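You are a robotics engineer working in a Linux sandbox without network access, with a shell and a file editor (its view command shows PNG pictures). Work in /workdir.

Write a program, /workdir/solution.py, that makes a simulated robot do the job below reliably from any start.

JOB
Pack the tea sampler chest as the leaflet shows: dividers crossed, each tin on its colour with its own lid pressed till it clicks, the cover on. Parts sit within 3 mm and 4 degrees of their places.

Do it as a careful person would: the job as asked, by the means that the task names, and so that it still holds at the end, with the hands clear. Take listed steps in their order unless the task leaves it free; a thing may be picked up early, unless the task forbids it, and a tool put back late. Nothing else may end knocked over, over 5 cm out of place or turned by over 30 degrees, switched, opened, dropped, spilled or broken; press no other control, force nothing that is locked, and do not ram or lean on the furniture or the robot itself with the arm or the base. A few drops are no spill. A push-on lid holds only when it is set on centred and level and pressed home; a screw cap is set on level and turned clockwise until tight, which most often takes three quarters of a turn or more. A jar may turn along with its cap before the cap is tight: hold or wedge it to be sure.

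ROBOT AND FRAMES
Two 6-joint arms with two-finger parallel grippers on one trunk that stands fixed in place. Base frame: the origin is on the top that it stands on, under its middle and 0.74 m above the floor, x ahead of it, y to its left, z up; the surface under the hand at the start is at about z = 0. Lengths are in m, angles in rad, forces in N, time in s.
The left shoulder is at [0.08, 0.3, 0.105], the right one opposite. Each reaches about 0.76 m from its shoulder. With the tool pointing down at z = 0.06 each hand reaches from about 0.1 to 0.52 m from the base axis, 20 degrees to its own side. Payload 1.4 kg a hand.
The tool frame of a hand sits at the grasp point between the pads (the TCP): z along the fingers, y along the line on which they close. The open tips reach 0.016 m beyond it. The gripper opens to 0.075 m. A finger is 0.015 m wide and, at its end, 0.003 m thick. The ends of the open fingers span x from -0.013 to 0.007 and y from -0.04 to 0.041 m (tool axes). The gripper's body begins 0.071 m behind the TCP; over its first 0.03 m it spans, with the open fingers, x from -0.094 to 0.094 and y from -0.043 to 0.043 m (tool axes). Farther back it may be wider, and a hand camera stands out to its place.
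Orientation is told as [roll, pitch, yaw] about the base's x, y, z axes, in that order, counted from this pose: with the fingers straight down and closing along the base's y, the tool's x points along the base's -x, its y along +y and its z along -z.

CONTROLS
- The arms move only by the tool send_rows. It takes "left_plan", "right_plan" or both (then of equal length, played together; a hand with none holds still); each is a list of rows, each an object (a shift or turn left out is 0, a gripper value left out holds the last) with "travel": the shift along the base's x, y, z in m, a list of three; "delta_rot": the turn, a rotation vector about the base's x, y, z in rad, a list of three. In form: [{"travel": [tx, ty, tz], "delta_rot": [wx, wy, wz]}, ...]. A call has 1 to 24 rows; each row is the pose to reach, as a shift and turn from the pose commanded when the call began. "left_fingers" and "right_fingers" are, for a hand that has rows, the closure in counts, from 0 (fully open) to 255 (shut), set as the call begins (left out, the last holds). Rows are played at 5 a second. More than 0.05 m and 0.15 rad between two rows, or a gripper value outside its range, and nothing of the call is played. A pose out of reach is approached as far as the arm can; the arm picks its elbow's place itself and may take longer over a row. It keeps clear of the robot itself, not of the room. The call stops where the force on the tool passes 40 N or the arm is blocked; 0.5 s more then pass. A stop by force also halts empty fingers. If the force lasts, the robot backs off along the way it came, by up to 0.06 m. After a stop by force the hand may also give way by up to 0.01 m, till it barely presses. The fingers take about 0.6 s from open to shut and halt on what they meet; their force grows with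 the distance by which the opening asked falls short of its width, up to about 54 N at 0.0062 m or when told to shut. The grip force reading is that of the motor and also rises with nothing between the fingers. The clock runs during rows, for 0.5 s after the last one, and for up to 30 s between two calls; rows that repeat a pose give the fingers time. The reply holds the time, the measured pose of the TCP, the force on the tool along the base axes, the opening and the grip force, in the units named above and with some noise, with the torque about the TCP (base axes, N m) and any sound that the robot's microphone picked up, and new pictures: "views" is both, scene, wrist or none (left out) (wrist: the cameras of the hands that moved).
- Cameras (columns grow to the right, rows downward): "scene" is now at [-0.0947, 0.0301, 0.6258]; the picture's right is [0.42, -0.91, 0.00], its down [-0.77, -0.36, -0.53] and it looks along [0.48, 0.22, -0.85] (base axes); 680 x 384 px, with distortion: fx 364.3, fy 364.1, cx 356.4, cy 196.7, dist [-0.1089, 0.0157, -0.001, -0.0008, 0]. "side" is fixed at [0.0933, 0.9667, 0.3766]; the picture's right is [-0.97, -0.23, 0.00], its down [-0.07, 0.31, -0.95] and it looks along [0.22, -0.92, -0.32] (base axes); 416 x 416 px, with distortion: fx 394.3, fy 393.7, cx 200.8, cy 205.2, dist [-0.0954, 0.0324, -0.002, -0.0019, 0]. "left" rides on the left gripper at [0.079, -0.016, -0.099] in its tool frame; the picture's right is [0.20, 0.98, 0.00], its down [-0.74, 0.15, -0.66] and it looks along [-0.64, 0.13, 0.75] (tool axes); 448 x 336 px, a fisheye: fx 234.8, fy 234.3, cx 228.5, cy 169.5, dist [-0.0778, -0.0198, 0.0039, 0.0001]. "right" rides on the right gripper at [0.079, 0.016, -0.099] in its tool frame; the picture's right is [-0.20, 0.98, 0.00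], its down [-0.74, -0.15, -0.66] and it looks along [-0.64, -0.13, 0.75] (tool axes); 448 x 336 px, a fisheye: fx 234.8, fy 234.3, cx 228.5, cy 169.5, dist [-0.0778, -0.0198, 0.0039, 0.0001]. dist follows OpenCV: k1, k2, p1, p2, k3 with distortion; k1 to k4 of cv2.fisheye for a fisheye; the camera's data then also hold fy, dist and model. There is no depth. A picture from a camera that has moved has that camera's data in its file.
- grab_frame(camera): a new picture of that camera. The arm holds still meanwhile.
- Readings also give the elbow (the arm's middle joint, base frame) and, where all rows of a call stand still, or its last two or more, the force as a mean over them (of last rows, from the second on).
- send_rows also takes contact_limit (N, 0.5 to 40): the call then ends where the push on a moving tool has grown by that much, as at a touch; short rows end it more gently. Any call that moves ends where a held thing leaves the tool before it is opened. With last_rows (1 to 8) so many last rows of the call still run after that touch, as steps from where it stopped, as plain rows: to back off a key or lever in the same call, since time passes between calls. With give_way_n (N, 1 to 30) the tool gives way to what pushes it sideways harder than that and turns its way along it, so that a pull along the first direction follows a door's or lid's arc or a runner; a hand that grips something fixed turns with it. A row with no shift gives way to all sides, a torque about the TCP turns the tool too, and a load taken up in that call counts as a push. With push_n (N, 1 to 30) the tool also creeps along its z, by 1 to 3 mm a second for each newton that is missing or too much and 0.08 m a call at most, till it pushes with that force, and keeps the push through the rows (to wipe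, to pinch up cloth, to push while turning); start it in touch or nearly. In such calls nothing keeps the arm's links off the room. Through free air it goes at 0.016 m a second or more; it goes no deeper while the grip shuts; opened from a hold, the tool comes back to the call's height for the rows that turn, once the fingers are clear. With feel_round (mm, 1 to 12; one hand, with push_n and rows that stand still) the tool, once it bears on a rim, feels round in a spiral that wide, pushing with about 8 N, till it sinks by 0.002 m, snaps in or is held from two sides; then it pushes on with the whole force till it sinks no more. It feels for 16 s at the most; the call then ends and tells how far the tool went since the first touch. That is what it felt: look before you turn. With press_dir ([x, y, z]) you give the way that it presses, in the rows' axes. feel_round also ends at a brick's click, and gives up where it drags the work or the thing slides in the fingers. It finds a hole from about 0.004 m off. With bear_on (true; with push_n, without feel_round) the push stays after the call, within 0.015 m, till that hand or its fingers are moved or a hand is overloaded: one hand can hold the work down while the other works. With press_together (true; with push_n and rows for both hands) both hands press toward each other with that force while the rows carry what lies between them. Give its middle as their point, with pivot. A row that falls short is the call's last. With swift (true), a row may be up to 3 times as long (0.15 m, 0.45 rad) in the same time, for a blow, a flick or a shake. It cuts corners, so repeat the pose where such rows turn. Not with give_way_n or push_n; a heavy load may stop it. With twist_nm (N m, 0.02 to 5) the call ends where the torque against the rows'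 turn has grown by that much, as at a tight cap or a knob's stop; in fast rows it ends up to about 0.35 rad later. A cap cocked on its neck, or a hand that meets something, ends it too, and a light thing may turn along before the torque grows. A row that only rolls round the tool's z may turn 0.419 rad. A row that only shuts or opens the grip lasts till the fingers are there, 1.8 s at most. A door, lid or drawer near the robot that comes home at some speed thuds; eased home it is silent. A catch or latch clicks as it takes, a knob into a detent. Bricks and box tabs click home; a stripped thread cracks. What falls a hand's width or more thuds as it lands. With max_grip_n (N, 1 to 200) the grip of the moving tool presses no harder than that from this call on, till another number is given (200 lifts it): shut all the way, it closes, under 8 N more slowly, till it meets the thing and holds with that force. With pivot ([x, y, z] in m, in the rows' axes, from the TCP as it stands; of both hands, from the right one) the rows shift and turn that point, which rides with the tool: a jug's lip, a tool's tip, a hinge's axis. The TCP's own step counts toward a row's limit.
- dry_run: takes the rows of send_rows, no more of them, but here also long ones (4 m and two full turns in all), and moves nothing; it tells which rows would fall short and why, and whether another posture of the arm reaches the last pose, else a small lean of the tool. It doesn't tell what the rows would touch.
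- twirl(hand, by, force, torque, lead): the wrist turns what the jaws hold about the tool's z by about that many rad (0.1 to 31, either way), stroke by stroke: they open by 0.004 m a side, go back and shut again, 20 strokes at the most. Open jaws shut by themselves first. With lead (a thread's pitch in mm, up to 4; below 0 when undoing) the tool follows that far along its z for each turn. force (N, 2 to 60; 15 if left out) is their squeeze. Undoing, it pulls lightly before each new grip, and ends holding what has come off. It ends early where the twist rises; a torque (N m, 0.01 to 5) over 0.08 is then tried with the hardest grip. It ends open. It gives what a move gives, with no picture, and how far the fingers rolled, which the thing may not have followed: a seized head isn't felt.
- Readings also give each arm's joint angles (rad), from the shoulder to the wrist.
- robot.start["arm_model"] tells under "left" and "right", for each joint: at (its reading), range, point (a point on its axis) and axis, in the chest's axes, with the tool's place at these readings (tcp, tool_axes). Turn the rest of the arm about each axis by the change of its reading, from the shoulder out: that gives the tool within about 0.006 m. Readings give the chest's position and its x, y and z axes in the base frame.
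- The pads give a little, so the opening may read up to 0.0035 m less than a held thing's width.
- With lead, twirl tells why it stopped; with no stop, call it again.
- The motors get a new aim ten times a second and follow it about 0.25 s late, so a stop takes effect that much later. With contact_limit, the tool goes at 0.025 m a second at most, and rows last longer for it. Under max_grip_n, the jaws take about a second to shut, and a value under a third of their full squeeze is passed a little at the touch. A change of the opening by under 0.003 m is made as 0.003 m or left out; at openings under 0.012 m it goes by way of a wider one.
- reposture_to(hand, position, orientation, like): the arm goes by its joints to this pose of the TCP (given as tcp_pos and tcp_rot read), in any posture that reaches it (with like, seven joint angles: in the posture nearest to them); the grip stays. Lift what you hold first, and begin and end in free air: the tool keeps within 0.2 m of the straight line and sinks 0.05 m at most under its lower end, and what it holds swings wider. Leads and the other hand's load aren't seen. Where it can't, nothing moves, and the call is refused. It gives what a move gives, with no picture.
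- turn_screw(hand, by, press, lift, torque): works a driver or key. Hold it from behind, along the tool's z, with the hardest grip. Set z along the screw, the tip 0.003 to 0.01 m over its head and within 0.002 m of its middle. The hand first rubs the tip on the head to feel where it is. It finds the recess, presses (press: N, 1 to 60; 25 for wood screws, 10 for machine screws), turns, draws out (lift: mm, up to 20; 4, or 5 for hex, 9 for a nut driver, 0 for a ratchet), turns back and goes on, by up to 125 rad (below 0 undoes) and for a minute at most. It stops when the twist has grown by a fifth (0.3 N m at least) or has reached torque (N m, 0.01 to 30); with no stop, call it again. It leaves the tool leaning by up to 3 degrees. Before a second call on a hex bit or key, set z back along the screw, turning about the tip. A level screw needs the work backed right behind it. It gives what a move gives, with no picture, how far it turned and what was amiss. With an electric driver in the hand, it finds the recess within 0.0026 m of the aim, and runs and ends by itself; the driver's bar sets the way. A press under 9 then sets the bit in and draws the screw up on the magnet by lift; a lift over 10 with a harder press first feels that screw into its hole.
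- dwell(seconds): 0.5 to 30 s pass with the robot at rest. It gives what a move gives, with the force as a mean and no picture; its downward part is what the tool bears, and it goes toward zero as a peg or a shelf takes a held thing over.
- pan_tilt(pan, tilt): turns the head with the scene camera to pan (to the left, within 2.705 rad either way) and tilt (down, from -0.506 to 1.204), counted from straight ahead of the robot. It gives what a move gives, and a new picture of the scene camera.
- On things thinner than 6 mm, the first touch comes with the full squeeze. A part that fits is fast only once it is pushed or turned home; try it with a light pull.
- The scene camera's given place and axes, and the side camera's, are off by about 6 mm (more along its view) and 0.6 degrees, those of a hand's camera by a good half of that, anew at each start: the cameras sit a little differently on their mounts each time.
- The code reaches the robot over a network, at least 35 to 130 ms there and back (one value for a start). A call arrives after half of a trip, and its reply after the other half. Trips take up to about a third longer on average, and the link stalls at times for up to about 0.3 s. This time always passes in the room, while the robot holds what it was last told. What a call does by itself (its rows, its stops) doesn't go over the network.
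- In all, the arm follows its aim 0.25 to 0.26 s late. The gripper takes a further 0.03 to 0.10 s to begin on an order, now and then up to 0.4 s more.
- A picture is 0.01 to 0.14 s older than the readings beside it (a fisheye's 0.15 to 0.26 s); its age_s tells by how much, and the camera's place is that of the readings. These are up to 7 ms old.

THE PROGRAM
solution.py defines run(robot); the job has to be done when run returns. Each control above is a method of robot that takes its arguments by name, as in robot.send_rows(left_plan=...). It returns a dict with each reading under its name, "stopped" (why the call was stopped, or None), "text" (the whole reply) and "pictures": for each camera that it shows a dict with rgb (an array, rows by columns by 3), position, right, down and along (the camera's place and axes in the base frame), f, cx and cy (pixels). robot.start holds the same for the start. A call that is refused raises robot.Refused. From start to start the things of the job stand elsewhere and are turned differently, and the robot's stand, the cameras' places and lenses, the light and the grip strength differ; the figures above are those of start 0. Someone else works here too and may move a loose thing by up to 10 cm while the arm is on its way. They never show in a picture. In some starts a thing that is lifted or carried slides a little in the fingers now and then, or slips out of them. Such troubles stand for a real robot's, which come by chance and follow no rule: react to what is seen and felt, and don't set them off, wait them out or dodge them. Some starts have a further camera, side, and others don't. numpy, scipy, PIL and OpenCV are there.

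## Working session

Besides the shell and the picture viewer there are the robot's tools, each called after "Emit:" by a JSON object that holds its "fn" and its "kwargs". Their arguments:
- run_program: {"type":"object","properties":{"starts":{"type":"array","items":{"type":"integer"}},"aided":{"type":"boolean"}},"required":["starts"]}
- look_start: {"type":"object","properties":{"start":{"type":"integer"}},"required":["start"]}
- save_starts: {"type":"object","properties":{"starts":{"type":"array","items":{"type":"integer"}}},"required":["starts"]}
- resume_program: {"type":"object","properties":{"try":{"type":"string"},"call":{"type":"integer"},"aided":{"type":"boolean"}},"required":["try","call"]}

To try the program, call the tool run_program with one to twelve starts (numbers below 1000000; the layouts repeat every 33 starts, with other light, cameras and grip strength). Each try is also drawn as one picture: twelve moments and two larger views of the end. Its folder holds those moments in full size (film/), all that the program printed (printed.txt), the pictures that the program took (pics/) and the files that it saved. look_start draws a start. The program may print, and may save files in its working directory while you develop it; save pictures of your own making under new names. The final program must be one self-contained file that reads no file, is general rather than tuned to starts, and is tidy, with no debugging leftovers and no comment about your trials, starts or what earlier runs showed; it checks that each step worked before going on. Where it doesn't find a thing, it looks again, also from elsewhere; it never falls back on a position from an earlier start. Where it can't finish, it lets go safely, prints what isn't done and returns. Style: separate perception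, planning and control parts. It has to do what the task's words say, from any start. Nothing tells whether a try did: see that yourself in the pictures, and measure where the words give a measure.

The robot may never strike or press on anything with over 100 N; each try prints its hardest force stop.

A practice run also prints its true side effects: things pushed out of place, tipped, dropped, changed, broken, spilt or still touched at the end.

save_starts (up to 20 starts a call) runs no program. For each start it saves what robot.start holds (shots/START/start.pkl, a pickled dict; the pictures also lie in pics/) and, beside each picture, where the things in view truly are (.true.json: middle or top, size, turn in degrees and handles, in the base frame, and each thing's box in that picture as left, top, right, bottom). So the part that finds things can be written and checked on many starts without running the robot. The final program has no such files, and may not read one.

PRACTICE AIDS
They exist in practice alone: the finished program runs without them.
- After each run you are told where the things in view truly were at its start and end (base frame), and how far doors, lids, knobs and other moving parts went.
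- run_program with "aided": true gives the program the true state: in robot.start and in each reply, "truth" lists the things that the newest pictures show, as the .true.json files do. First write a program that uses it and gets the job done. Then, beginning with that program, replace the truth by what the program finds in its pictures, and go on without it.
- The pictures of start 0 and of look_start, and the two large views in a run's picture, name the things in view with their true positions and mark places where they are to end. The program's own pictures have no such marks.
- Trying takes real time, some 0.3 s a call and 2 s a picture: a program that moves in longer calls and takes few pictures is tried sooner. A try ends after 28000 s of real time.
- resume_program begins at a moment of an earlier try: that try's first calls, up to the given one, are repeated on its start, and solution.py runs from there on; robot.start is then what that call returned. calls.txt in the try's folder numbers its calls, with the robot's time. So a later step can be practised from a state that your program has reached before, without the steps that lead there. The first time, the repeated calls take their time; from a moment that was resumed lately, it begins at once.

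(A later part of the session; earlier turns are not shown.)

```bash
cd /workdir && cat src/e_planning.py
```

```text
# ======================================================================================
# Planning: seats, holds and routes
# ======================================================================================

TRAVEL_HEIGHT = 0.085


class Setback(Exception):
    """A step did not work out."""


def stance(position, heading, tilt, roll=0.0):
    """The tool's pose with its pads at a position and its fingers leaning toward a heading."""
    return upright(*position, heading) @ turn(0, roll) @ turn(1, -tilt) @ TOOL_DOWN @ inverse(PAD)


def packing_order(things):
    """The leaflet's steps: each thing with its seat."""
    chest = things["chest"]
    steps = [("dark divider", shift(z=FLOOR), chest), ("pale divider", upright(0, 0, FLOOR, np.pi / 2), chest)]
    steps += [(colour + " tin", shift(*np.array(SPOTS[colour]) * MM, FLOOR), chest) for colour in COLOURS]
    steps += [(colour + " lid", shift(z=LID_SEAT), things[colour + " tin"]) for colour in COLOURS]
    steps += [("cover", shift(z=LEDGE), chest)]
    return [(things[name], Body("seat", (), pose, parent)) for name, pose, parent in steps]


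def open_width(thing):
    """The opening with which the fingers come down round a thing."""
    packed = thing.parent is not None and thing.kind is not DIVIDER
    return release_width(thing) if packed else min(thing.kind.grip_width + 22 * MM, OPEN_WIDTH)


def release_width(thing):
    return thing.kind.grip_width + 11 * MM


def carrying(thing, target, height):
    """The tool's pose that holds the thing in its hand at a height over a target."""
    return raised(target.world() @ inverse(thing.pose), height)


def offset(thing, target):
    """How far a thing is from a target, along the base's axes."""
    return difference(thing.world(), target.world())


def straight(start, goal, step=0.02):
    """Poses along a straight line, without the start."""
    change = difference(goal, start)
    count = int(max(norm(change[:3]) / step, norm(change[3:]) / 0.1)) + 1
    return [displaced(start, change * (index + 1) / count) for index in range(count)]


@dataclass(order=True)
class Station:
    """The tool's pose in which a thing is taken or left, and how far it can rise from there."""
    cost: float = np.inf
    rise: float = 0.0
    turn: float = 0.0


@dataclass
class Plan:
    """Which arm takes a thing, and how: the hold is the tool's pose in the thing's frame."""
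    cost: float = np.inf
    side: str = None
    hold: np.ndarray = None
    rise: float = 0.0


class Planner:
    """Chooses holds and routes that an arm reaches with room to spare while the other one rests."""

    TILTS = np.array([-20, -10, -5, 0, 5, 10, 20, 30, 40, 45, 50, 55]) * DEG
    # Where along a divider the pads may hold it, and what that costs.
    SLIDES = {-0.028: 0, -0.037: 0.8, -0.045: 1, -0.018: 2, -0.056: 4, 0.028: 1.5, 0.037: 2.5, 0.045: 3, 0.018: 3}
    # Between which distances from its base an arm may swing from one place to another.
    RINGS = ((0, 1), (0.22, 0.46), (0.27, 0.36), (0.16, 0.19))
    # The hand takes on its new orientation during that swing, before it, or after it.
    TURNS = ((0, 1), (1, 1), (0, 0))
    LEAST_ROOM, LEAST_GAP, GOOD_GAP, GOOD_COST = 0.06, 1 * MM, 12 * MM, 9.0
    # How far the hand keeps from the robot's own body as a rule, and where there is no other way.
    MARGINS = (10 * MM, 2 * MM)

    def __init__(self, world):
        self.world, self.failures, self.margin = world, [], self.MARGINS[0]

    def surroundings(self, side):
        """The rest of the robot, with the other arm at rest: bodies and their poses."""
        limb, = (limb for other, limb in self.world.limbs.items() if other != side)
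        frames = limb.kinematics.frames(REST[limb.side])
        return [*((body, body.pose) for body in (self.world.mast, limb.foot, self.world.limbs[side].foot)),
                *zip(limb.links[:4], frames), *((body, frames[-1]) for body in [limb.tool] + limb.fingers)]

    def avoid(self, side, pose):
        """Makes poses like this one, in which something went wrong, cost more; that arm's other poses there too."""
        self.failures.append((side, pose))

    def reluctance(self, side, pose):
        changes = [difference(pose, failed) for other, failed in self.failures if other == side]
        return sum(1.2 + 4 * max(0, 1 - norm(change[3:]) / 0.6) for change in changes if norm(change[:3]) < 0.04)

    def room(self, side, pose):
        limb = self.world.limbs[side]
        angles = limb.kinematics.solve(pose)
        return limb.kinematics.room(None if angles is None else angles - limb.offsets())

    def gaps(self, side, pose, width, without=None, load=None):
        """For each obstacle, the room to spare round the hand at a pose and round its load."""
        limb = self.world.limbs[side]
        frames = limb.kinematics.frames(limb.kinematics.solve(pose))
        fine = [carry(pose @ shift(0, sign * width / 2), finger.points) for finger, sign in zip(limb.fingers, (1, -1))]
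        if load is not None:
            fine.append(carry(pose @ load.pose, load.points))
        groups = [np.vstack(fine), carry(pose, limb.tool.points),
                  np.vstack([carry(frames[index], limb.links[index].points) for index in (2, 3)])]
        points, group = np.vstack(groups), np.repeat(np.arange(3), [len(members) for members in groups])
        margin = np.array([0, 8, 15])[group] * MM
        gaps = [(thing.gap(points) - margin).min() for thing in self.world.known()
                if not thing.rides_on(without) and not thing.rides_on(load)]
        gaps += [body.gap(points, place).min() - self.margin for body, place in self.surroundings(side)]
        gaps += [limb.links[index].gap(points[group < 2], frames[index]).min() - 2 * MM for index in (0, 1)]
        return np.array(gaps + [(points[:, 2] - margin)[group > 0].min()])

    def tightness(self, gaps):
        return ((np.maximum(self.GOOD_GAP - gaps, 0) / (7 * MM)) ** 2).sum()

    def station(self, side, thing, pose, hold, width):
        """The best of the turns in which a thing looks the same at a pose, for this hold;
        less room is enough once the thing is in the hand."""
        least_room, least_gap = (0.03, -3 * MM) if self.world.held(side) else (self.LEAST_ROOM, self.LEAST_GAP)
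        full_rise, options = max(TRAVEL_HEIGHT - thing.lowest(pose), thing.kind.entry + 0.02), []
        for angle in np.arange(0, 2 * np.pi - 0.01, np.pi if on_its_side(pose) else thing.kind.period or 15 * DEG):
            low = pose @ turn(2, angle) @ hold
            room = self.room(side, low) if lean_of(low) > 120 * DEG else -1
            for shortfall in (0, 0.015, 0.03) if room > least_room else ():
                least = min(room, self.room(side, raised(low, full_rise - shortfall)))
                if least > least_room:
                    roll, spin = self.world.limbs[side].kinematics.solve(low)[4:]
                    cost = (max(0, 0.3 - least) / 0.2) ** 2 + shortfall / 0.015 + (spin / 2) ** 2 + (roll / 0.7) ** 2
                    options.append(Station(cost + self.reluctance(side, low), full_rise - shortfall, angle))
                    break
        best = Station()
        for option in sorted(options):
            if option.cost < best.cost:
                low = pose @ turn(2, option.turn) @ hold
                gaps = np.minimum(self.gaps(side, low, width, thing), self.gaps(side, raised(low, option.rise), width, thing))
                if gaps.min() > least_gap:
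                    option.cost += self.tightness(gaps)
                    best = min(best, option)
        return best

    def holds(self, thing, pose):
        """The ways to hold a thing that rests in a pose, each with what it costs in itself, the cheapest first."""
        if not stands(pose):
            return [(0.0, stance((0, 0, 27 * MM), 0, tilt * DEG)) for tilt in range(-145, 146, 10)]
        headings = np.arange(0, np.pi - 0.01, 15 * DEG) if thing.kind is COVER else (0,)
        slides, holds = self.SLIDES if thing.kind is DIVIDER else {0: 0}, []
        for tilt, heading, slide in itertools.product(self.TILTS, headings, slides):
            # A leaning fingertip's corner must stay over the lugs of the block.
            height = thing.kind.height - thing.kind.grip_depth + (thing.kind is DIVIDER) * 6 * MM * abs(np.sin(tilt))
            holds.append((slides[slide] + (tilt / (15 * DEG) - 1) ** 2, stance((slide, 0, height), heading, tilt)))
        return sorted(holds, key=lambda pair: pair[0])

    def direct(self, thing, start, goal):
        """The best way for one arm to bring a thing from one pose to another."""
        best = Plan()
        for (cost, hold), side in itertools.product(self.holds(thing, start), SIDES):
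            if cost < best.cost:
                taking = self.station(side, thing, start, hold, open_width(thing))
                if cost + taking.cost < best.cost:
                    total = cost + taking.cost + 0.3 * self.world.limbs[side].rests()
                    total += self.station(side, thing, goal, hold, release_width(thing)).cost
                    if total < best.cost:
                        best = Plan(total, side, turn(2, taking.turn) @ hold, taking.rise)
        return best

    def free_spots(self, thing):
        """Seats on the table between the arms where a thing can wait, the roomiest first."""
        grid = np.array(list(itertools.product(np.arange(0.14, 0.43, 0.02), np.arange(-0.24, 0.25, 0.02), [0.01])))
        others = [other for other in self.world.known() if not other.rides_on(thing)] + [self.world.mast]
        reach = norm(thing.points[:, :2]).max()
        ring = np.array([[np.cos(angle), np.sin(angle), 0] for angle in np.arange(0, 2 * np.pi, 20 * DEG)])
        points = (grid[:, None] + np.vstack([ring * reach, ring * reach / 2])).reshape(-1, 3)
        spare = np.min([other.gap(points) for other in others], axis=0).reshape(len(grid), -1).min(1)
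        merit = np.where(spare > 0.015, np.minimum(spare, 0.04) - 0.1 * norm(grid[:, :2] - [0.27, 0]), -np.inf)
        while np.isfinite(merit.max()):
            x, y, _ = grid[merit.argmax()]
            merit[norm(grid[:, :2] - [x, y]) < 0.05] = -np.inf
            yield Body("spot", (), upright(x, y, 0, yaw_of(thing.world())))

    def reachable(self, side, thing, seats):
        """The first seat at which an arm can leave the thing that it holds."""
        for seat in seats:
            if np.isfinite(self.station(side, thing, seat.world(), inverse(thing.pose), release_width(thing)).cost):
                return seat
        raise Setback("there is no place to leave it")

    def legs(self, thing, seat):
        """The ways on for a thing, each as the seat of the next leg and that of the one after it.
        A thing may wait for the other arm on the table; a fallen tin is first stood up there,
        and before that laid down another way if need be."""
        spots = [] if thing.kind is DIVIDER else list(itertools.islice(self.free_spots(thing), 4))
        if stands(thing.world()):
            return [(seat, None)] + [(spot, seat) for spot in spots]
        return [(spot, None) for spot in spots] + [(Body("spot", (), spot.pose @ turn(2, yaw) @ LYING), spot)
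                                                   for spot in spots for yaw in np.arange(4) * np.pi / 2]

    def transfer(self, thing, seat):
        """How to take a thing that is bound for a seat, and where to bring it first."""
        best, target, cost = Plan(), None, np.inf
        for margin in self.MARGINS:
            self.margin = margin
            for first, second in self.legs(thing, seat):
                if second is None or cost > self.GOOD_COST:
                    plan = self.direct(thing, thing.world(), first.world())
                    total = plan.cost
                    if second is not None and total < cost:
                        total += 3 + self.direct(thing, first.world(), second.world()).cost
                    if total < cost:
                        best, target, cost = plan, first, total
            if target is not None:
                break
        return best, target

    def pressing(self, lid):
        """Which arm presses a lid, and how: with shut fingertips, best right under the wrist."""
        best, top = Plan(), carry(lid.world(), [0, 0, LID_HEIGHT + 3.5 * MM])
        for side, tilt in itertools.product(SIDES, np.arange(10, 51, 5) * DEG):
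            x, y, _ = top - self.world.limbs[side].kinematics.base
            pose = stance(top, np.arctan2(y, x), tilt)
            cost = (tilt / (10 * DEG) - 1) ** 2 + 0.5 * self.world.limbs[side].rests() + self.reluctance(side, pose)
            if min(self.room(side, raised(pose, height)) for height in (-0.02, 0, 0.025)) > 0.12:
                gaps = self.gaps(side, pose, 0.0, lid.parent)
                if gaps.min() > self.LEAST_GAP and cost + 2 * self.tightness(gaps) < best.cost:
                    best = Plan(cost + 2 * self.tightness(gaps), side, inverse(lid.world()) @ pose, 0.025)
        return best

    def route(self, side, goal, width):
        """Poses from where the tool is to a goal, round the arm's base and over all things."""
        limb = self.world.limbs[side]
        load, base = self.world.held(side), limb.kinematics.base

        def coordinates(pose):
            frame = pose @ PAD @ TOOL_DOWN
            x, y, z = frame[:3, 3] - base
            heading, roll, pitch = Rotation.from_matrix(frame[:3, :3]).as_euler("ZXY")
            return np.array([np.hypot(x, y), np.arctan2(y, x), z, wrap(heading - np.arctan2(y, x)), -pitch, roll])

        def pose_at(radius, swing, z, heading, tilt, roll):
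            return stance(base + [radius * np.cos(swing), radius * np.sin(swing), z], swing + heading, tilt, roll)

        ends = [coordinates(limb.tool.world()), coordinates(goal)]
        level = TRAVEL_HEIGHT + (load.kind.height - load.kind.grip_depth if load else 0.005)
        needed = min(self.GOOD_GAP, *(self.gaps(side, pose_at(*end), width, load=load).min() - MM for end in ends))
        best, best_gap = None, min(0, needed)
        for turns, (near, far), extra in itertools.product(self.TURNS, self.RINGS, (0, 0.025, 0.05, -0.015)):
            vias = [np.r_[np.clip(end[0], near, far), end[1], max(end[2], level + extra), ends[which][3:]]
                    for end, which in zip(ends, turns)]
            corners, poses = [ends[0], *vias, ends[1]], []
            for a, b in zip(corners, corners[1:]):
                change = (b - a) * [1, max(a[0], b[0]), 1, 1, 1, 1]
                count = int(max(norm(change[:3]) / 0.03, (norm(change[3:]) + abs(b - a)[1]) / 0.11) + 0.9)
                poses += [pose_at(*(a + (b - a) * (index + 1) / count)) for index in range(count)]
            poses.append(goal)
            if min(self.room(side, pose) for pose in poses) > 0.02:
                gap = min(self.gaps(side, pose, width, load=load).min() for pose in poses)
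                if gap >= needed:
                    return poses
                if gap > best_gap:
                    best, best_gap = poses, gap
        return best
```

```bash
cd /workdir && cat src/g_task.py
```

```text
# ======================================================================================
# Control: the job
# ======================================================================================

HEAD_AT_WORK = (0.1, 0.98)
# Places to look from: an arm, its angles, and the head's pan and tilt.
LOOKOUTS = [("right", REST["right"], HEAD_AT_WORK),
            ("right", (0.6, -0.3, 0.25, -0.45, 0, 0), (-0.45, 1.1)),
            ("left", (-0.3, -0.5, 0.5, -0.3, 0, 1.7), (0.6, 1.1)),
            ("right", (0.0, -0.5, 0.5, -0.3, 0, -1.7), (-0.8, 1.1)),
            ("right", (0.8, -0.4, 0.4, -0.3, 0, 1.3), (0.0, 1.2)),
            ("left", (-0.8, -0.4, 0.4, -0.3, 0, -1.3), (0.3, 0.8))]
NUDGES = np.array([(0, 0), (0, 0), (1.5, 0), (-1.5, 0), (0, 1), (0, -1)]) * MM
FINE, FAIR, TRIES = 2.0 * MM, 2.6 * MM, 10


class Packer:
    """Does the leaflet's steps one by one, and checks each of them in the pictures."""

    def __init__(self, robot):
        self.robot, self.world = robot, World(robot.start)
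        self.planner = Planner(self.world)
        self.arms = {side: Arm(robot, self.world, side) for side in SIDES}
        self.steps = packing_order(self.world.things)
        self.origins, self.aim = {}, None
        self.tolerance = {thing: FINE if thing.kind is TIN else FAIR for thing, _ in self.steps}
        self.head = None

    # ---- Looking ----

    def see(self, reply, cameras):
        """Takes in a reply's pictures; returns the view of the last one."""
        for camera in cameras:
            view = self.world.observe(camera, reply["pictures"][camera])
            self.world.search(view, self.world.missing())
        return view

    def look(self, arm, scene=False):
        return self.see(arm.wait(views="both" if scene else "wrist"), ["scene"] * scene + [arm.side])

    def aim_head(self, direction):
        reply = self.robot.pan_tilt(pan=direction[0], tilt=direction[1])
        self.head = direction
        self.world.follow(reply)
        self.see(reply, ["scene"])

    def survey(self, wanted):
        """Looks from one place after another until the wanted things are found."""
        for side, angles, direction in LOOKOUTS:
            arm = self.arms[side]
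            with contextlib.suppress(Setback):
                self.travel(self.use(side), arm.kinematics.forward(angles), None if self.world.held(side) else OPEN_WIDTH)
            self.aim_head(direction)
            if self.world.misses(wanted) and angles[5]:
                self.look(arm)
            say('  survey', [thing.name for thing in self.world.missing()])  # DEV
            if not self.world.misses(wanted):
                break
        if self.head != HEAD_AT_WORK:
            self.aim_head(HEAD_AT_WORK)

    # ---- Moving ----

    def travel(self, arm, goal, width=None):
        route = self.planner.route(arm.side, goal, max(arm.limb.width, width or 0))
        if route is None or not arm.reaches(route):
            raise Setback(f"the {arm.side} arm has no free way")
        arm.follow(route, **({} if width is None else arm.fingers(width)))

    def rest(self, arm):
        if not arm.limb.rests():
            self.travel(arm, arm.kinematics.forward(REST[arm.side]))

    def use(self, side):
        """The arm on one side, once the other one is out of its way."""
        for other in SIDES.keys() - {side}:
            self.rest(self.arms[other])
        return self.arms[side]

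    def rise(self, arm):
        """Lifts the hand straight up, clear of the things; a second move makes up for what the first one lacks."""
        load = self.world.held(arm.side)
        for _ in range(2):
            lowest = carry(arm.pose(), PAD[:3, 3])[2] if load is None else load.lowest()
            heights = [height for height in np.arange(TRAVEL_HEIGHT - lowest, 0.005, -0.015)
                       if self.planner.room(arm.side, raised(arm.pose(), height)) > 0.02]
            if heights:
                arm.line(raised(arm.pose(), heights[0]), 0.012, free=heights[0] > 0.02)

    # ---- Taking and putting ----

    def take(self, arm, thing, plan):
        """Picks a thing up; returns False if it is no longer where the plan expected it."""
        goal = thing.world() @ plan.hold
        self.aim = arm.side, goal
        self.travel(arm, raised(goal, plan.rise), open_width(thing))
        for scene, height, step in ((True, thing.kind.grip_depth + 0.012, 0.02), (False, MM, 0.008)):
            self.look(arm, scene)
            before, goal = goal, thing.world() @ plan.hold
            if (thing.lost or norm(difference(goal, before)[:3]) > 0.015 or self.planner.room(arm.side, goal) < 0.02
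                    or self.planner.gaps(arm.side, goal, arm.limb.width, thing).min() < -MM):
                self.rise(arm)
                return False
            descent = straight(arm.pose(), raised(goal, height), step)
            if scene and not arm.reaches(descent + [raised(goal, -2 * MM)]):
                raise Setback(f"the {arm.side} arm cannot get down to it")
            arm.follow(descent, free=scene)
        if self.look(arm).refutes(thing) or norm(difference(thing.world() @ plan.hold, arm.pose())[:3]) > 8 * MM:
            raise Setback("the fingers did not get round it")
        arm.home(thing.world() @ plan.hold, PAD[:3, 3], 1.4 * MM)
        say('  grip miss', difference(thing.world() @ plan.hold, arm.pose()) / [MM, MM, MM, DEG, DEG, DEG])  # DEV
        arm.wait(4, **arm.fingers(0))
        if not arm.grips(thing):
            arm.wait(3, **arm.fingers(open_width(thing)))
            raise Setback("the fingers did not close on it")
        self.origins[thing] = Body("origin", (), thing.pose, thing.parent)
        self.world.grasp(thing, arm.side, plan.hold)
        arm.line(raised(arm.pose(), plan.rise), 0.012, free=False)
        self.check_load(arm, thing, pivot=3)
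        return True

    def check_load(self, arm, thing, scene=False, pivot=0):
        """Sees how the thing lies in the fingers, between which it may have turned by some degrees."""
        self.world.allow_pivot(thing, pivot)
        view = self.look(arm, scene or thing.kind is COVER)
        if not view.confirms(thing):
            self.world.refit(view, thing, loose(6, 6, 6, 4, 8, 4))
        if arm.limb.width < 0.3 * thing.kind.grip_width:
            raise Setback("it is not in the hand")

    def put(self, arm, thing, seat):
        """Brings the held thing to a seat and lets it go there."""
        target, arm.heard = self.bring(arm, thing, seat), ""
        if seat.parent is not None and not any(self.insert(arm, thing, target, nudge) for nudge in NUDGES):
            raise Setback("it does not go in")
        if seat.parent is None or thing.kind is TIN:
            self.set_down(arm, thing, target, 0.7 * MM if seat.parent else 4 * MM)
        say('  down', offset(thing, target) / [MM, MM, MM, DEG, DEG, DEG])  # DEV
        arm.wait()
        self.world.release(thing, target)
        if thing.kind is LID and thing.parent is not None and "snap" in arm.heard:
            self.world.click(thing)
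        arm.wait(3, **arm.fingers(release_width(thing)))
        arm.line(raised(arm.pose(), thing.kind.grip_depth + 0.025), 0.01, free=False)
        self.look(arm, scene=thing.kind is COVER)
        say('  left', offset(thing, target) / [MM, MM, MM, DEG, DEG, DEG], thing.lost)  # DEV

    def bring(self, arm, thing, seat):
        """Carries the held thing over a seat, and follows the seat if that has been moved."""
        base = [other for other in self.world.things.values() if other.parent is None and seat.rides_on(other)]
        for _ in range(4):
            if self.world.misses(base):
                self.survey(base)
            station = self.planner.station(arm.side, thing, seat.world(), inverse(thing.pose), release_width(thing))
            if np.isinf(station.cost) or self.world.misses(base):
                break
            target = Body("target", (), turn(2, station.turn), seat)
            self.aim = arm.side, carrying(thing, target, 0)
            self.travel(self.use(arm.side), carrying(thing, target, station.rise))
            self.check_load(arm, thing, scene=True, pivot=3)
            if norm(offset(thing, target)[:2]) < 0.025 and not self.world.misses(base):
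                if arm.reaches(straight(arm.pose(), carrying(thing, target, 0))):
                    return target
                self.planner.avoid(*self.aim)
        raise Setback("it cannot be brought to its seat")

    def insert(self, arm, thing, target, nudge):
        """Aims the held thing just over its seat and lowers it; returns False if it snags."""
        kind, aim = thing.kind, Body("aim", (), shift(*nudge), target)
        arm.line(carrying(thing, aim, kind.entry + 9 * MM))
        self.check_load(arm, thing)
        for attempt in range(4):
            arm.home(carrying(thing, aim, kind.entry + 3 * MM), thing.pose[:3, 3], kind.play)
            before = offset(thing, aim)
            self.check_load(arm, thing)
            say('  aim', before[:3] / MM, offset(thing, aim) / [MM, MM, MM, DEG, DEG, DEG])  # DEV
            if norm(offset(thing, aim)[:2]) < kind.play * (1.4 + 0.3 * attempt):
                break
        for height in (kind.entry - 8 * MM, 4 * MM if kind is TIN else -3 * MM):
            arm.line(raised(arm.pose(), height - offset(thing, aim)[2]), 4 * MM, free=False)
            say('  lower', round(height / MM), offset(thing, aim) / [MM, MM, MM, DEG, DEG, DEG])  # DEV
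            if offset(thing, aim)[2] > max(height, -MM) + 4 * MM:
                arm.line(raised(arm.pose(), kind.entry + 9 * MM - offset(thing, aim)[2]), 8 * MM, free=False)
                self.check_load(arm, thing, scene=True, pivot=6)
                return False
        return True

    def set_down(self, arm, thing, target, tolerance):
        """Lowers the held thing on to a flat seat, anew until a picture shows it on the spot."""
        if offset(thing, target)[2] > 0.01:
            arm.line(carrying(thing, target, 8 * MM))
            self.check_load(arm, thing)
        for attempt in range(4):
            arm.home(carrying(thing, target, 0), thing.pose[:3, 3], tolerance, free=False)
            before = offset(thing, target)
            self.check_load(arm, thing)
            say('  set', before[:3] / MM, offset(thing, target) / [MM, MM, MM, DEG, DEG, DEG])  # DEV
            if norm(offset(thing, target)[:2]) < tolerance * (1.3 + 0.2 * attempt):
                break

    def press(self, lid):
        """Presses a lid that lies on its tin, harder and harder, until it clicks."""
        plan, tips = self.planner.pressing(lid), np.array([1.5, 0, 15.5]) * MM
        if plan.side is None:
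            raise Setback(f"no arm can press the {lid.name}")
        arm, self.aim = self.use(plan.side), (plan.side, lid.world() @ plan.hold)
        self.travel(arm, raised(lid.world() @ plan.hold, plan.rise), 0.0)
        if self.look(arm).refutes(lid):
            raise Setback(f"the {lid.name} is not to be seen on its tin")
        arm.heard = ""
        arm.home(raised(lid.world() @ plan.hold, 4 * MM), tips, 1.0 * MM)
        arm.line(raised(lid.world() @ plan.hold, -2 * MM), 2.1 * MM, free=False)
        for asked in range(8, 57, 4):
            if not arm.allows([arm.bearing(tips, asked)]) or arm.push(tips, asked) > 33 or "snap" in arm.heard:
                break
            say('  push', asked, LOG['calls'][-1][2][arm.side + '_ft_force'], carry(inverse(lid.world()) @ arm.pose(), tips) / MM)  # DEV
        if "snap" in arm.heard:
            self.world.click(lid)
        arm.push(tips, 0.0)
        arm.line(raised(arm.pose(), plan.rise), 0.01, free=False)
        self.world.unsettle(lid, loose(0.7, 0.7))
        self.look(arm)
        say('  pressed', lid.clicked, offset(lid.parent, dict(self.steps)[lid.parent])[:3] / MM, lid.pose[:3, 3] / MM)  # DEV
        if not lid.clicked:
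            raise Setback("it did not click")

    # ---- The job ----

    def seated(self, thing, seat):
        return thing.parent is seat.parent and not thing.lost and norm(offset(thing, seat)[:3]) < self.tolerance[thing]

    def undone(self):
        """The steps that are left; a lid that lies on its tin is pressed before all else."""
        steps = [(thing, seat) for thing, seat in self.steps
                 if not self.seated(thing, seat) or (thing.kind is LID and not thing.clicked)]
        return sorted(steps, key=lambda step: not self.seated(*step))

    def do_step(self, thing, seat):
        self.aim = None
        needed = [other for other in self.world.things.values() if thing.rides_on(other) or seat.rides_on(other)]
        if self.world.misses(needed):
            self.survey(needed)
            if thing.lost and thing.parent is not None:
                self.world.lose(thing)
            if self.world.misses(needed):
                thing.fallen = True
                raise Setback("it is not to be found")
        elif self.seated(thing, seat):
            self.press(thing)
        else:
            plan, target = self.planner.transfer(thing, seat)
            if plan.side is None:
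                raise Setback("no arm can move it")
            say(thing.name, plan.side, round(180 - lean_of(plan.hold) / DEG), round(plan.cost, 1), target.name, carry(plan.hold, PAD[:3, 3]) / MM, round(lean_of(thing.world()) / DEG), round(lean_of(target.world()) / DEG))  # DEV
            arm = self.use(plan.side)
            if self.take(arm, thing, plan):
                self.put(arm, thing, target)

    def dropped(self, thing):
        """A thing has left the hand: it is sought in its seat if it was right over that, else on the table."""
        for seat in (dict(self.steps)[thing], self.origins[thing]):
            if seat.parent is not None and norm(offset(thing, seat)[:2]) < 0.008:
                self.world.release(thing, Body("target", (), None, seat))
                thing.lost = True
                return
        self.world.lose(thing)

    def free_hand(self, arm):
        """Lifts a hand clear and sets what it holds aside, or back where it came from."""
        thing = self.world.held(arm.side)
        if thing is not None and arm.limb.width < 0.3 * thing.kind.grip_width:
            self.dropped(thing)
        self.rise(arm)
        thing = self.world.held(arm.side)
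        if thing is not None:
            spots = [] if thing.kind is DIVIDER else list(self.planner.free_spots(thing))
            self.put(arm, thing, self.planner.reachable(arm.side, thing, spots + [self.origins[thing]]))

    def let_go(self, arm):
        """The last resort: lowers what a hand holds on to whatever lies under it, and opens."""
        thing, lowest = self.world.held(arm.side), arm.pose()
        while (thing.lowest(lowest @ thing.pose) > MM and self.planner.room(arm.side, lowest) > 0.03
               and self.planner.gaps(arm.side, lowest, arm.limb.width, load=thing).min() > 0):
            lowest = raised(lowest, -MM)
        with contextlib.suppress(Setback):
            arm.line(lowest, 0.008, free=False)
        self.world.lose(thing)
        with contextlib.suppress(Setback):
            arm.wait(3, **arm.fingers(release_width(thing)))
            self.rise(arm)

    def note(self, subject, setback):
        """Reports a setback, and keeps later plans from the pose that it came in."""
        print(f"{subject}: {setback}.")
        say('SETBACK', subject, setback)  # DEV
        if self.aim is not None:
            self.planner.avoid(*self.aim)
        self.aim = None

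    def recover(self):
        for arm in self.arms.values():
            for _ in range(3):
                try:
                    self.free_hand(arm)
                    break
                except Setback as setback:
                    self.note(f"Freeing the {arm.side} hand", setback)
            if self.world.held(arm.side):
                self.let_go(arm)

    def run(self):
        self.see(self.robot.start, ["scene"])
        self.survey(self.world.things.values())
        tries = dict.fromkeys(self.world.things.values(), 0)
        while self.undone():
            thing, seat = self.undone()[0]
            tries[thing] += 1
            if tries[thing] > TRIES:
                break
            try:
                self.do_step(thing, seat)
            except Setback as setback:
                self.note(f"The {thing.name}", setback)
                self.recover()
            if self.seated(thing, seat) or tries[thing] > 3:
                self.tolerance[thing] = FAIR
        for arm in self.arms.values():
            with contextlib.suppress(Setback):
                self.rest(arm)
        for thing, _ in self.undone():
            print(f"Not done: the {thing.name}.")


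def run(robot):
    Packer(robot).run()
```

```bash
cd /workdir && cat src/d_world.py src/f_control.py
```

```text
# ======================================================================================
# Perception: the state of the robot and the things
# ======================================================================================

class Limb:
    """One arm as a chain of nodes. Its foot's place and each joint's zero are unknown, and the pictures
    correct them; joints that bear no weight have some play, which trails the way that they last moved."""

    ZERO_SPREAD = np.array([10, 10, 10, 35, 35, 35]) * 1e-3
    PLAY = np.array([2.9, 0, 0, 0, 1.5, 1.5]) * 1e-3
    # In the middle of the arm's range, these errors leave the fingertips where they are read.
    MIDDLE = (0, 0.44, -0.27, -0.17, 0, 0)

    def __init__(self, side, belief):
        self.side, self.belief = side, belief
        self.kinematics, self.nominal = Kinematics(side), Kinematics(side)
        self.foot, self.zeros, self.links = self.kinematics.root, [], []
        belief.reset(self.foot, loose(2, 2, 2))
        for offset, axis, solids, spread in zip(Kinematics.LINKS, Kinematics.AXES, link_solids(), self.ZERO_SPREAD):
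            self.zeros.append(Body("zero", (), offset, self.links[-1] if self.links else self.foot))
            self.links.append(Body("link", solids, None, self.zeros[-1]))
            belief.reset(self.zeros[-1], spread * np.eye(6)[3 + axis])
        belief.tie([self.foot], self.zeros, -self.nominal.jacobian(self.MIDDLE)[:3])
        mount = camera_mount(side)
        self.tool = Body("palm", palm_solids(mount), Kinematics.FLANGE, self.links[-1])
        self.fingers = [Body("finger", finger_solids(sign), None, self.tool) for sign in (1, -1)]
        seat = Body("seat", (), shift(*mount[:3, 3]), self.tool)
        self.camera = Body("camera", (), rigid(mount[:3, :3]), seat)
        belief.reset(seat, loose(3, 3, 3, 0.35, 0.35, 0.35))
        self.read, self.command, self.slack, self.width = None, None, np.zeros(6), OPEN_WIDTH

    def follow(self, reading):
        """Takes over a reading; the farther the arm has moved, the less certain its zeros are."""
        pose = rigid(Rotation.from_euler("xyz", reading[self.side + "_tcp_rot"]).as_matrix(),
                     reading[self.side + "_tcp_pos"]) @ TOOL_DOWN
        joints, sign = reading[self.side + "_joint angles"], SIDES[self.side]
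        angles = np.array([-sign * joints[0], joints[1], joints[3] - np.pi / 2, joints[4] - np.pi / 2,
                           sign * (joints[5] - np.pi / 2), sign * joints[6]])
        solved = self.nominal.solve(pose)
        if solved is not None and np.abs(solved - angles).max() < 0.01:
            angles = solved
        if self.read is None:
            self.read = self.command = angles
        slack = np.clip(self.slack - (angles - self.read), -self.PLAY, self.PLAY)
        doubts = 0.25 * np.abs(slack - self.slack) + min(0.004, 0.012 * norm(angles - self.read))
        self.read, self.slack, self.width = angles, slack, reading[self.side + "_width"]
        for zero, link, axis, angle, doubt in zip(self.zeros, self.links, Kinematics.AXES, angles + slack, doubts):
            link.pose = turn(axis, angle)
            self.belief.blur(zero, np.full(6, doubt))
        for finger, sign in zip(self.fingers, (1, -1)):
            finger.pose = shift(0, sign * self.width / 2)

    def offsets(self):
        return np.array([rotvec(zero.pose)[axis] for zero, axis in zip(self.zeros, Kinematics.AXES)])

    def angles(self):
        """The best estimate of the true joint angles."""
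        return self.read + self.slack + self.offsets()

    def rests(self):
        return np.abs(self.angles() - REST[self.side]).max() < 0.1

    def bodies(self):
        return self.links[:4] + [self.tool] + self.fingers


@dataclass
class View:
    """A picture, the camera that took it, and how well each thing fitted."""
    picture: Picture
    camera: Body
    fits: dict = field(default_factory=dict)

    def confirms(self, thing):
        return self.fits.get(thing, Fit()).accepted

    def doubts(self, thing):
        fit = self.fits.get(thing, Fit())
        return fit.expected >= 20 and not fit.accepted

    def refutes(self, thing):
        fit = self.fits.get(thing, Fit())
        return fit.expected >= 50 and fit.share < (0.35 if thing.parent is None else 0.2)


class World:
    """All that is believed about the robot and the things, and how pictures correct it."""

    def __init__(self, reading):
        self.belief = Belief()
        self.limbs = {side: Limb(side, self.belief) for side in SIDES}
        self.mast = Body("mast", mast_solids())
        self.head_camera = Body("head camera", (), None, Body("head"))
        self.belief.reset(self.head_camera, loose(6, 6, 10, 0.6, 0.6, 0.6))
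        self.things = make_things()
        self.follow(reading)

    def follow(self, reading):
        for limb in self.limbs.values():
            limb.follow(reading)

    def known(self):
        return [thing for thing in self.things.values() if thing.known]

    def missing(self):
        return [thing for thing in self.things.values() if thing.parent is None and (thing.lost or not thing.known)]

    def misses(self, things):
        return any(thing.lost or not thing.known for thing in things)

    def bodies(self):
        return self.known() + [self.mast] + [body for limb in self.limbs.values() for body in limb.bodies()]

    def held(self, side):
        return next((thing for thing in self.things.values() if thing.parent is self.limbs[side].tool), None)

    def load(self, thing):
        """The thing and all that rides on it."""
        return [other for other in self.things.values() if other.rides_on(thing)]

    def put(self, thing, parent, pose, spread):
        """Gives a thing a new parent and pose, with the uncertainty that its kind allows."""
        thing.parent, thing.pose, thing.known, thing.lost = parent, pose, True, False
        self.belief.reset(thing, spread * [1, 1, 1, 1, 1, thing.kind.period > 0])

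    def grasp(self, thing, side, hold):
        """The fingers have closed on a thing, and have centred it between them."""
        tool = self.limbs[side].tool
        pose = inverse(tool.world()) @ thing.world()
        self.put(thing, tool, shift(y=-(pose @ hold)[1, 3]) @ pose, loose(1, 1, 0.7, 1, 1, 1))

    def allow_pivot(self, thing, degrees):
        """Allows that a held thing has turned between the pads."""
        self.belief.blur(thing, loose(pitch=degrees), inverse(thing.pose) @ PAD)

    def release(self, thing, target):
        """A thing is let go at a target, on which it comes to rest level."""
        support = target.parent.parent
        if thing.kind is DIVIDER:
            pose, spread = np.eye(4), loose(2, 0.4, 0, 1, 0, 0.4) * (support.kind is BLOCK)
        elif thing.kind is LID and support is not None:
            pose, spread = shift(z=LID_PROUD), loose(0, 0, 0.6, 0.5, 0.5)
            self.unsettle(support, loose(0.7, 0.7))
        else:
            resting = shift(*difference(thing.world(), target.world())[:2]) @ target.world()
            pose, spread = inverse(target.world()) @ resting, on_top(loose(1, 1, 0, 0, 0, 1), resting)
        self.put(thing, support, target.parent.pose @ target.pose @ pose, spread)

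    def click(self, lid):
        """A lid has clicked home, and hides the steel of its tin."""
        label, neck, _ = lid.parent.solids
        lid.clicked, label.ends, neck.material = True, lid.solids[0].material, lid.solids[0].material
        self.put(lid, lid.parent, shift(z=LID_SEAT), loose(0, 0, 0.4, 0.3, 0.3))

    def lose(self, thing):
        """A thing has left its support or the hand, and has to be found again."""
        thing.attach(None)
        thing.known, thing.fallen = False, True
        self.belief.reset(thing)

    def observe(self, name, shot):
        """Fits all that is known to a picture, the most telling things first."""
        view = View(Picture(shot), self.limbs[name].camera if name in SIDES else self.head_camera)
        bodies, eye = self.bodies(), view.picture.pose[:3, 3]
        if name not in SIDES:
            self.head_camera.parent.pose = view.picture.pose
            self.belief.blur(self.head_camera, loose(0.5, 0.5, 0.5, 0.05, 0.05, 0.05))
        elif self.held(name) is None and self.limbs[name].width > 0.02:
            fit_edges(view.picture, view.camera, bodies, self.limbs[name].fingers, self.belief)
        things = [thing for thing in self.known() if thing in self.belief.poses() and self._telling(thing, name)]
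        things.sort(key=lambda thing: norm(thing.world()[:3, 3] - eye) / thing.size)
        for thing in things:
            self.unsettle(thing, loose(0.3, 0.3, 0.1, 0.1, 0.1, 0.15))
            view.fits[thing] = fit_edges(view.picture, view.camera, bodies, [thing], self.belief, thing.kind.plain)
        for thing in things:
            if view.doubts(thing):
                self.refit(view, thing, loose(3, 3, 2, 2, 2, 2))
            thing.lost = view.refutes(thing) or (thing.lost and not view.confirms(thing))
        return view

    def _telling(self, thing, camera):
        """Whether a camera's pictures are fit to place a thing: a lid speaks for its standing tin, the head's
        camera is too far from small held things, and a hand's camera too near to the leaflet."""
        held = any(thing.rides_on(limb.tool) for limb in self.limbs.values())
        if not held and any(other.kind is LID and other.parent is thing for other in self.known()):
            return False
        if camera in SIDES:
            return thing.kind is not LEAFLET
        return thing.kind is COVER or not held

    def unsettle(self, thing, spread):
        """Allows that a thing has shifted by so much; a lid on a tin shifts with the tin."""
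        on_tin = isinstance(thing.parent, Thing) and thing.parent.kind is TIN
        self.belief.blur(thing.parent if on_tin else thing, spread)

    def refit(self, view, thing, spread):
        """Fits a thing again that may have shifted by so much."""
        before = self.belief.covariance
        self.unsettle(thing, spread)
        view.fits[thing] = fit_edges(view.picture, view.camera, self.bodies(), [thing], self.belief)
        if not view.confirms(thing):
            self.belief.covariance = before
        return view.confirms(thing)

    def search(self, view, things):
        """Looks all over a picture for things that stand on the table."""
        table = TableMap(view.picture, view.camera) if things else None
        for thing in things:
            parts = self.load(thing)
            others = [body for body in self.bodies() if body not in parts]
            pose = self._identify(view, table, thing, parts, others)
            if pose is not None:
                self.put(thing, None, pose, on_top(loose(10, 10, 0, 0, 0, 4), pose))
                for part in parts:
                    part.lost = False
                    if not part.known:
                        self.put(part, part.parent, part.pose, loose(2, 0.4, 0, 1, 0, 0.4))
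                view.fits[thing] = fit_edges(view.picture, view.camera, self.bodies(), parts, self.belief, 0.4)

    def _identify(self, view, table, thing, parts, others):
        """The candidate pose whose edges fit best, if any fits."""
        before, best, least = thing.pose, None, 0.0
        for score, pose in table.candidates(thing, parts, others)[:3]:
            for quarter in (0, 1) if thing.kind is COVER else (0,):
                thing.pose, trial = pose @ turn(2, quarter * np.pi / 2), Belief()
                scale = max(1.0, thing.size / 0.12)
                spread = on_top(loose(5 * scale, 5 * scale, 0, 0, 0, 6), pose)
                trial.reset(thing, spread * [1, 1, 1, 1, 1, thing.kind.period > 0])
                fit = fit_edges(view.picture, view.camera, others + parts, parts, trial, 0.45)
                middle = carry(thing.pose, [thing.middle])
                free = all(other.gap(middle)[0] > 0.015 for other in others if other in self.things.values())
                merit = (score + 0.5) * fit.share * min(1.0, fit.found / 50)
                # Only a look at one of its ends tells which way a tin lies.
                if on_its_side(pose) and abs(unit(middle[0] - table.camera[:3, 3]) @ pose[:3, 2]) < 0.15:
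                    merit = 0.0
                self.note = getattr(self, 'note', []) + [(thing.name, score, fit, merit, thing.pose, free)]  # DEV
                if fit.accepted and free and merit > max(least, 0.55):
                    best, least = thing.pose, merit
        thing.pose = before
        return best


# ======================================================================================
# Control: moving the arms
# ======================================================================================

class Arm:
    """Moves one arm to true poses, allowing for the friction and the play in its joints."""

    LAG = np.array([5, 11, 8, 7, 6.5, 6]) * 1e-3
    STILL = np.array([1.3, 1, 1, 1, 4, 4]) * 1e-3
    LEARNING = np.array([0.15, 0.4, 0.4, 0.4, 0.25, 0.25])
    STIFFNESS = np.array([70.0, 70.0, 70.0, 8.0, 8.0, 8.0])

    def __init__(self, robot, world, side):
        self.robot, self.world, self.side, self.limb = robot, world, side, world.limbs[side]
        self.kinematics, self.sag, self.heard = self.limb.kinematics, np.zeros(6), ""

    def pose(self):
        return self.limb.tool.world()

    def relaxed(self):
        """The last command, but with the joints that bear no weight in the middle of their play."""
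        return np.where(Limb.PLAY > 0, self.limb.read + self.limb.slack + self.sag, self.limb.command)

    def rows(self, commands):
        origin, rows, last = self.kinematics.forward(self.limb.command), [], np.zeros(3)
        for command in commands:
            travel, twist = np.split(difference(self.kinematics.forward(command), origin), 2)
            last = min((twist, twist - 2 * np.pi * unit(twist)), key=lambda option: norm(option - last))
            rows.append({"travel": travel.tolist(), "delta_rot": last.tolist()})
        return {self.side + "_plan": rows}

    def send(self, commands, **options):
        """Plays joint commands as rows, with more rows in between where a step is too long for one."""
        steps = []
        for start, end in zip([self.limb.command, *commands], commands):
            change = difference(self.kinematics.forward(end), self.kinematics.forward(start))
            count = int(max(norm(change[:3]) / 0.045, norm(change[3:]) / 0.135)) + 1
            steps += [*np.linspace(start, end, count + 1)[1:]]
        for first in range(0, len(steps), 24):
            part = steps[first:first + 24]
            try:
                reply = self.robot.send_rows(**self.rows(part), **options)
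            except self.robot.Refused as refusal:
                raise Setback(f"a move was refused: {refusal}") from refusal
            self.limb.command, self.heard = part[-1], self.heard + str(reply.get("heard", ""))
            self.world.follow(reply)
            if reply["stopped"]:
                self.limb.command = self.limb.read
                raise Setback(reply["stopped"])
        return reply

    def commands(self, poses):
        """Joint commands that lead the tool through poses, and the way that each joint moves last."""
        angles, way, commands = self.limb.angles(), np.zeros(6), [self.relaxed()]
        for pose in poses:
            target = self.kinematics.solve(pose)
            if target is None:
                raise Setback(f"a pose is out of the {self.side} arm's reach")
            moves = np.abs(target - angles) > self.STILL
            way, angles = np.where(moves, np.sign(target - angles), way), np.where(moves, target, angles)
            ahead = target - self.limb.offsets() + self.sag + way * (self.LAG + Limb.PLAY)
            commands.append(np.where(moves, ahead, commands[-1]))
        return commands[1:], way

    def allows(self, commands):
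        """Whether the robot would carry out these commands in full."""
        reply = self.robot.dry_run(**self.rows(commands[::-1 - len(commands) // 24][::-1]))
        say('      dry', reply['text'][:150]) if self.side + " hand would fall short" in reply else None  # DEV
        return self.side + " hand would fall short" not in reply

    def reaches(self, poses):
        return self.allows(self.commands(poses)[0])

    def follow(self, poses, free=True, **options):
        """Moves through poses; in free air it learns how far the joints sag."""
        commands, way = self.commands(poses)
        reply = self.send(commands + commands[-1:] * (1 + (len(commands) > 4)), **options)
        if free:
            surprise = self.limb.command - self.limb.read - way * self.LAG - self.sag
            if np.abs(surprise).max() < 0.04:
                self.sag += self.LEARNING * np.abs(way) * np.clip(surprise, -0.01, 0.01)
            else:
                say('      resync', surprise / MM)  # DEV
                self.limb.command = self.limb.command - surprise
            if np.abs(surprise).max() > 0.07:
                raise Setback(f"the {self.side} arm fell short")
        return reply

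    def line(self, goal, step=0.02, **options):
        return self.follow(straight(self.pose(), goal, step), **options)

    def eased(self, goal, point):
        """The goal, turned about a point of the tool so that the last two joints may stay as they are."""
        angles, target = self.limb.angles(), self.kinematics.solve(goal)
        if target is None:
            return goal
        target[4:] = np.where(np.abs(target - angles) < 0.008, angles, target)[4:]
        pose = self.kinematics.forward(target)
        return shift(*(carry(goal, point) - carry(pose, point))) @ pose

    def home(self, goal, point, tolerance, free=True):
        """Comes down on a goal again and again, until a point of the tool is close enough to it."""
        for attempt in range(12):
            miss = carry(goal, point) - carry(self.pose(), point)
            say('    home', attempt, miss / MM)  # DEV
            if norm(miss * [1, 1, 0.3]) < tolerance * (1 + 0.1 * attempt):
                return
            low = self.eased(goal, point)
            above = raised(low, 4 * MM)
            self.follow(straight(self.pose(), above) + straight(above, low, 2.1 * MM), free)

    def wait(self, rows=1, **options):
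        return self.send([self.relaxed()] * rows, **options)

    def fingers(self, width):
        """The option that sets the opening."""
        return {self.side + "_fingers": int(round(255 * (1 - width / OPEN_WIDTH)))}

    def grips(self, thing):
        return abs(self.limb.width + MM - thing.kind.grip_width) < min(2.5 * MM, thing.kind.grip_width / 2)

    def bearing(self, point, force):
        """The command that bends each joint's spring so far that a point of the tool bears straight down."""
        lever, load = self.pose()[:3, :3] @ point, np.array([0, 0, -force])
        torques = self.kinematics.jacobian(self.limb.angles()).T @ np.r_[load, np.cross(lever, load)]
        return self.limb.read + self.sag + torques / self.STIFFNESS

    def push(self, point, force):
        """Bears down with a point of the tool; returns the force that is read."""
        target = self.bearing(point, force)
        count = int(np.abs(target - self.limb.command).max() / 0.04) + 2
        return self.send([*np.linspace(self.limb.command, target, count)[1:], target])[self.side + "_ft_force"][2]
```

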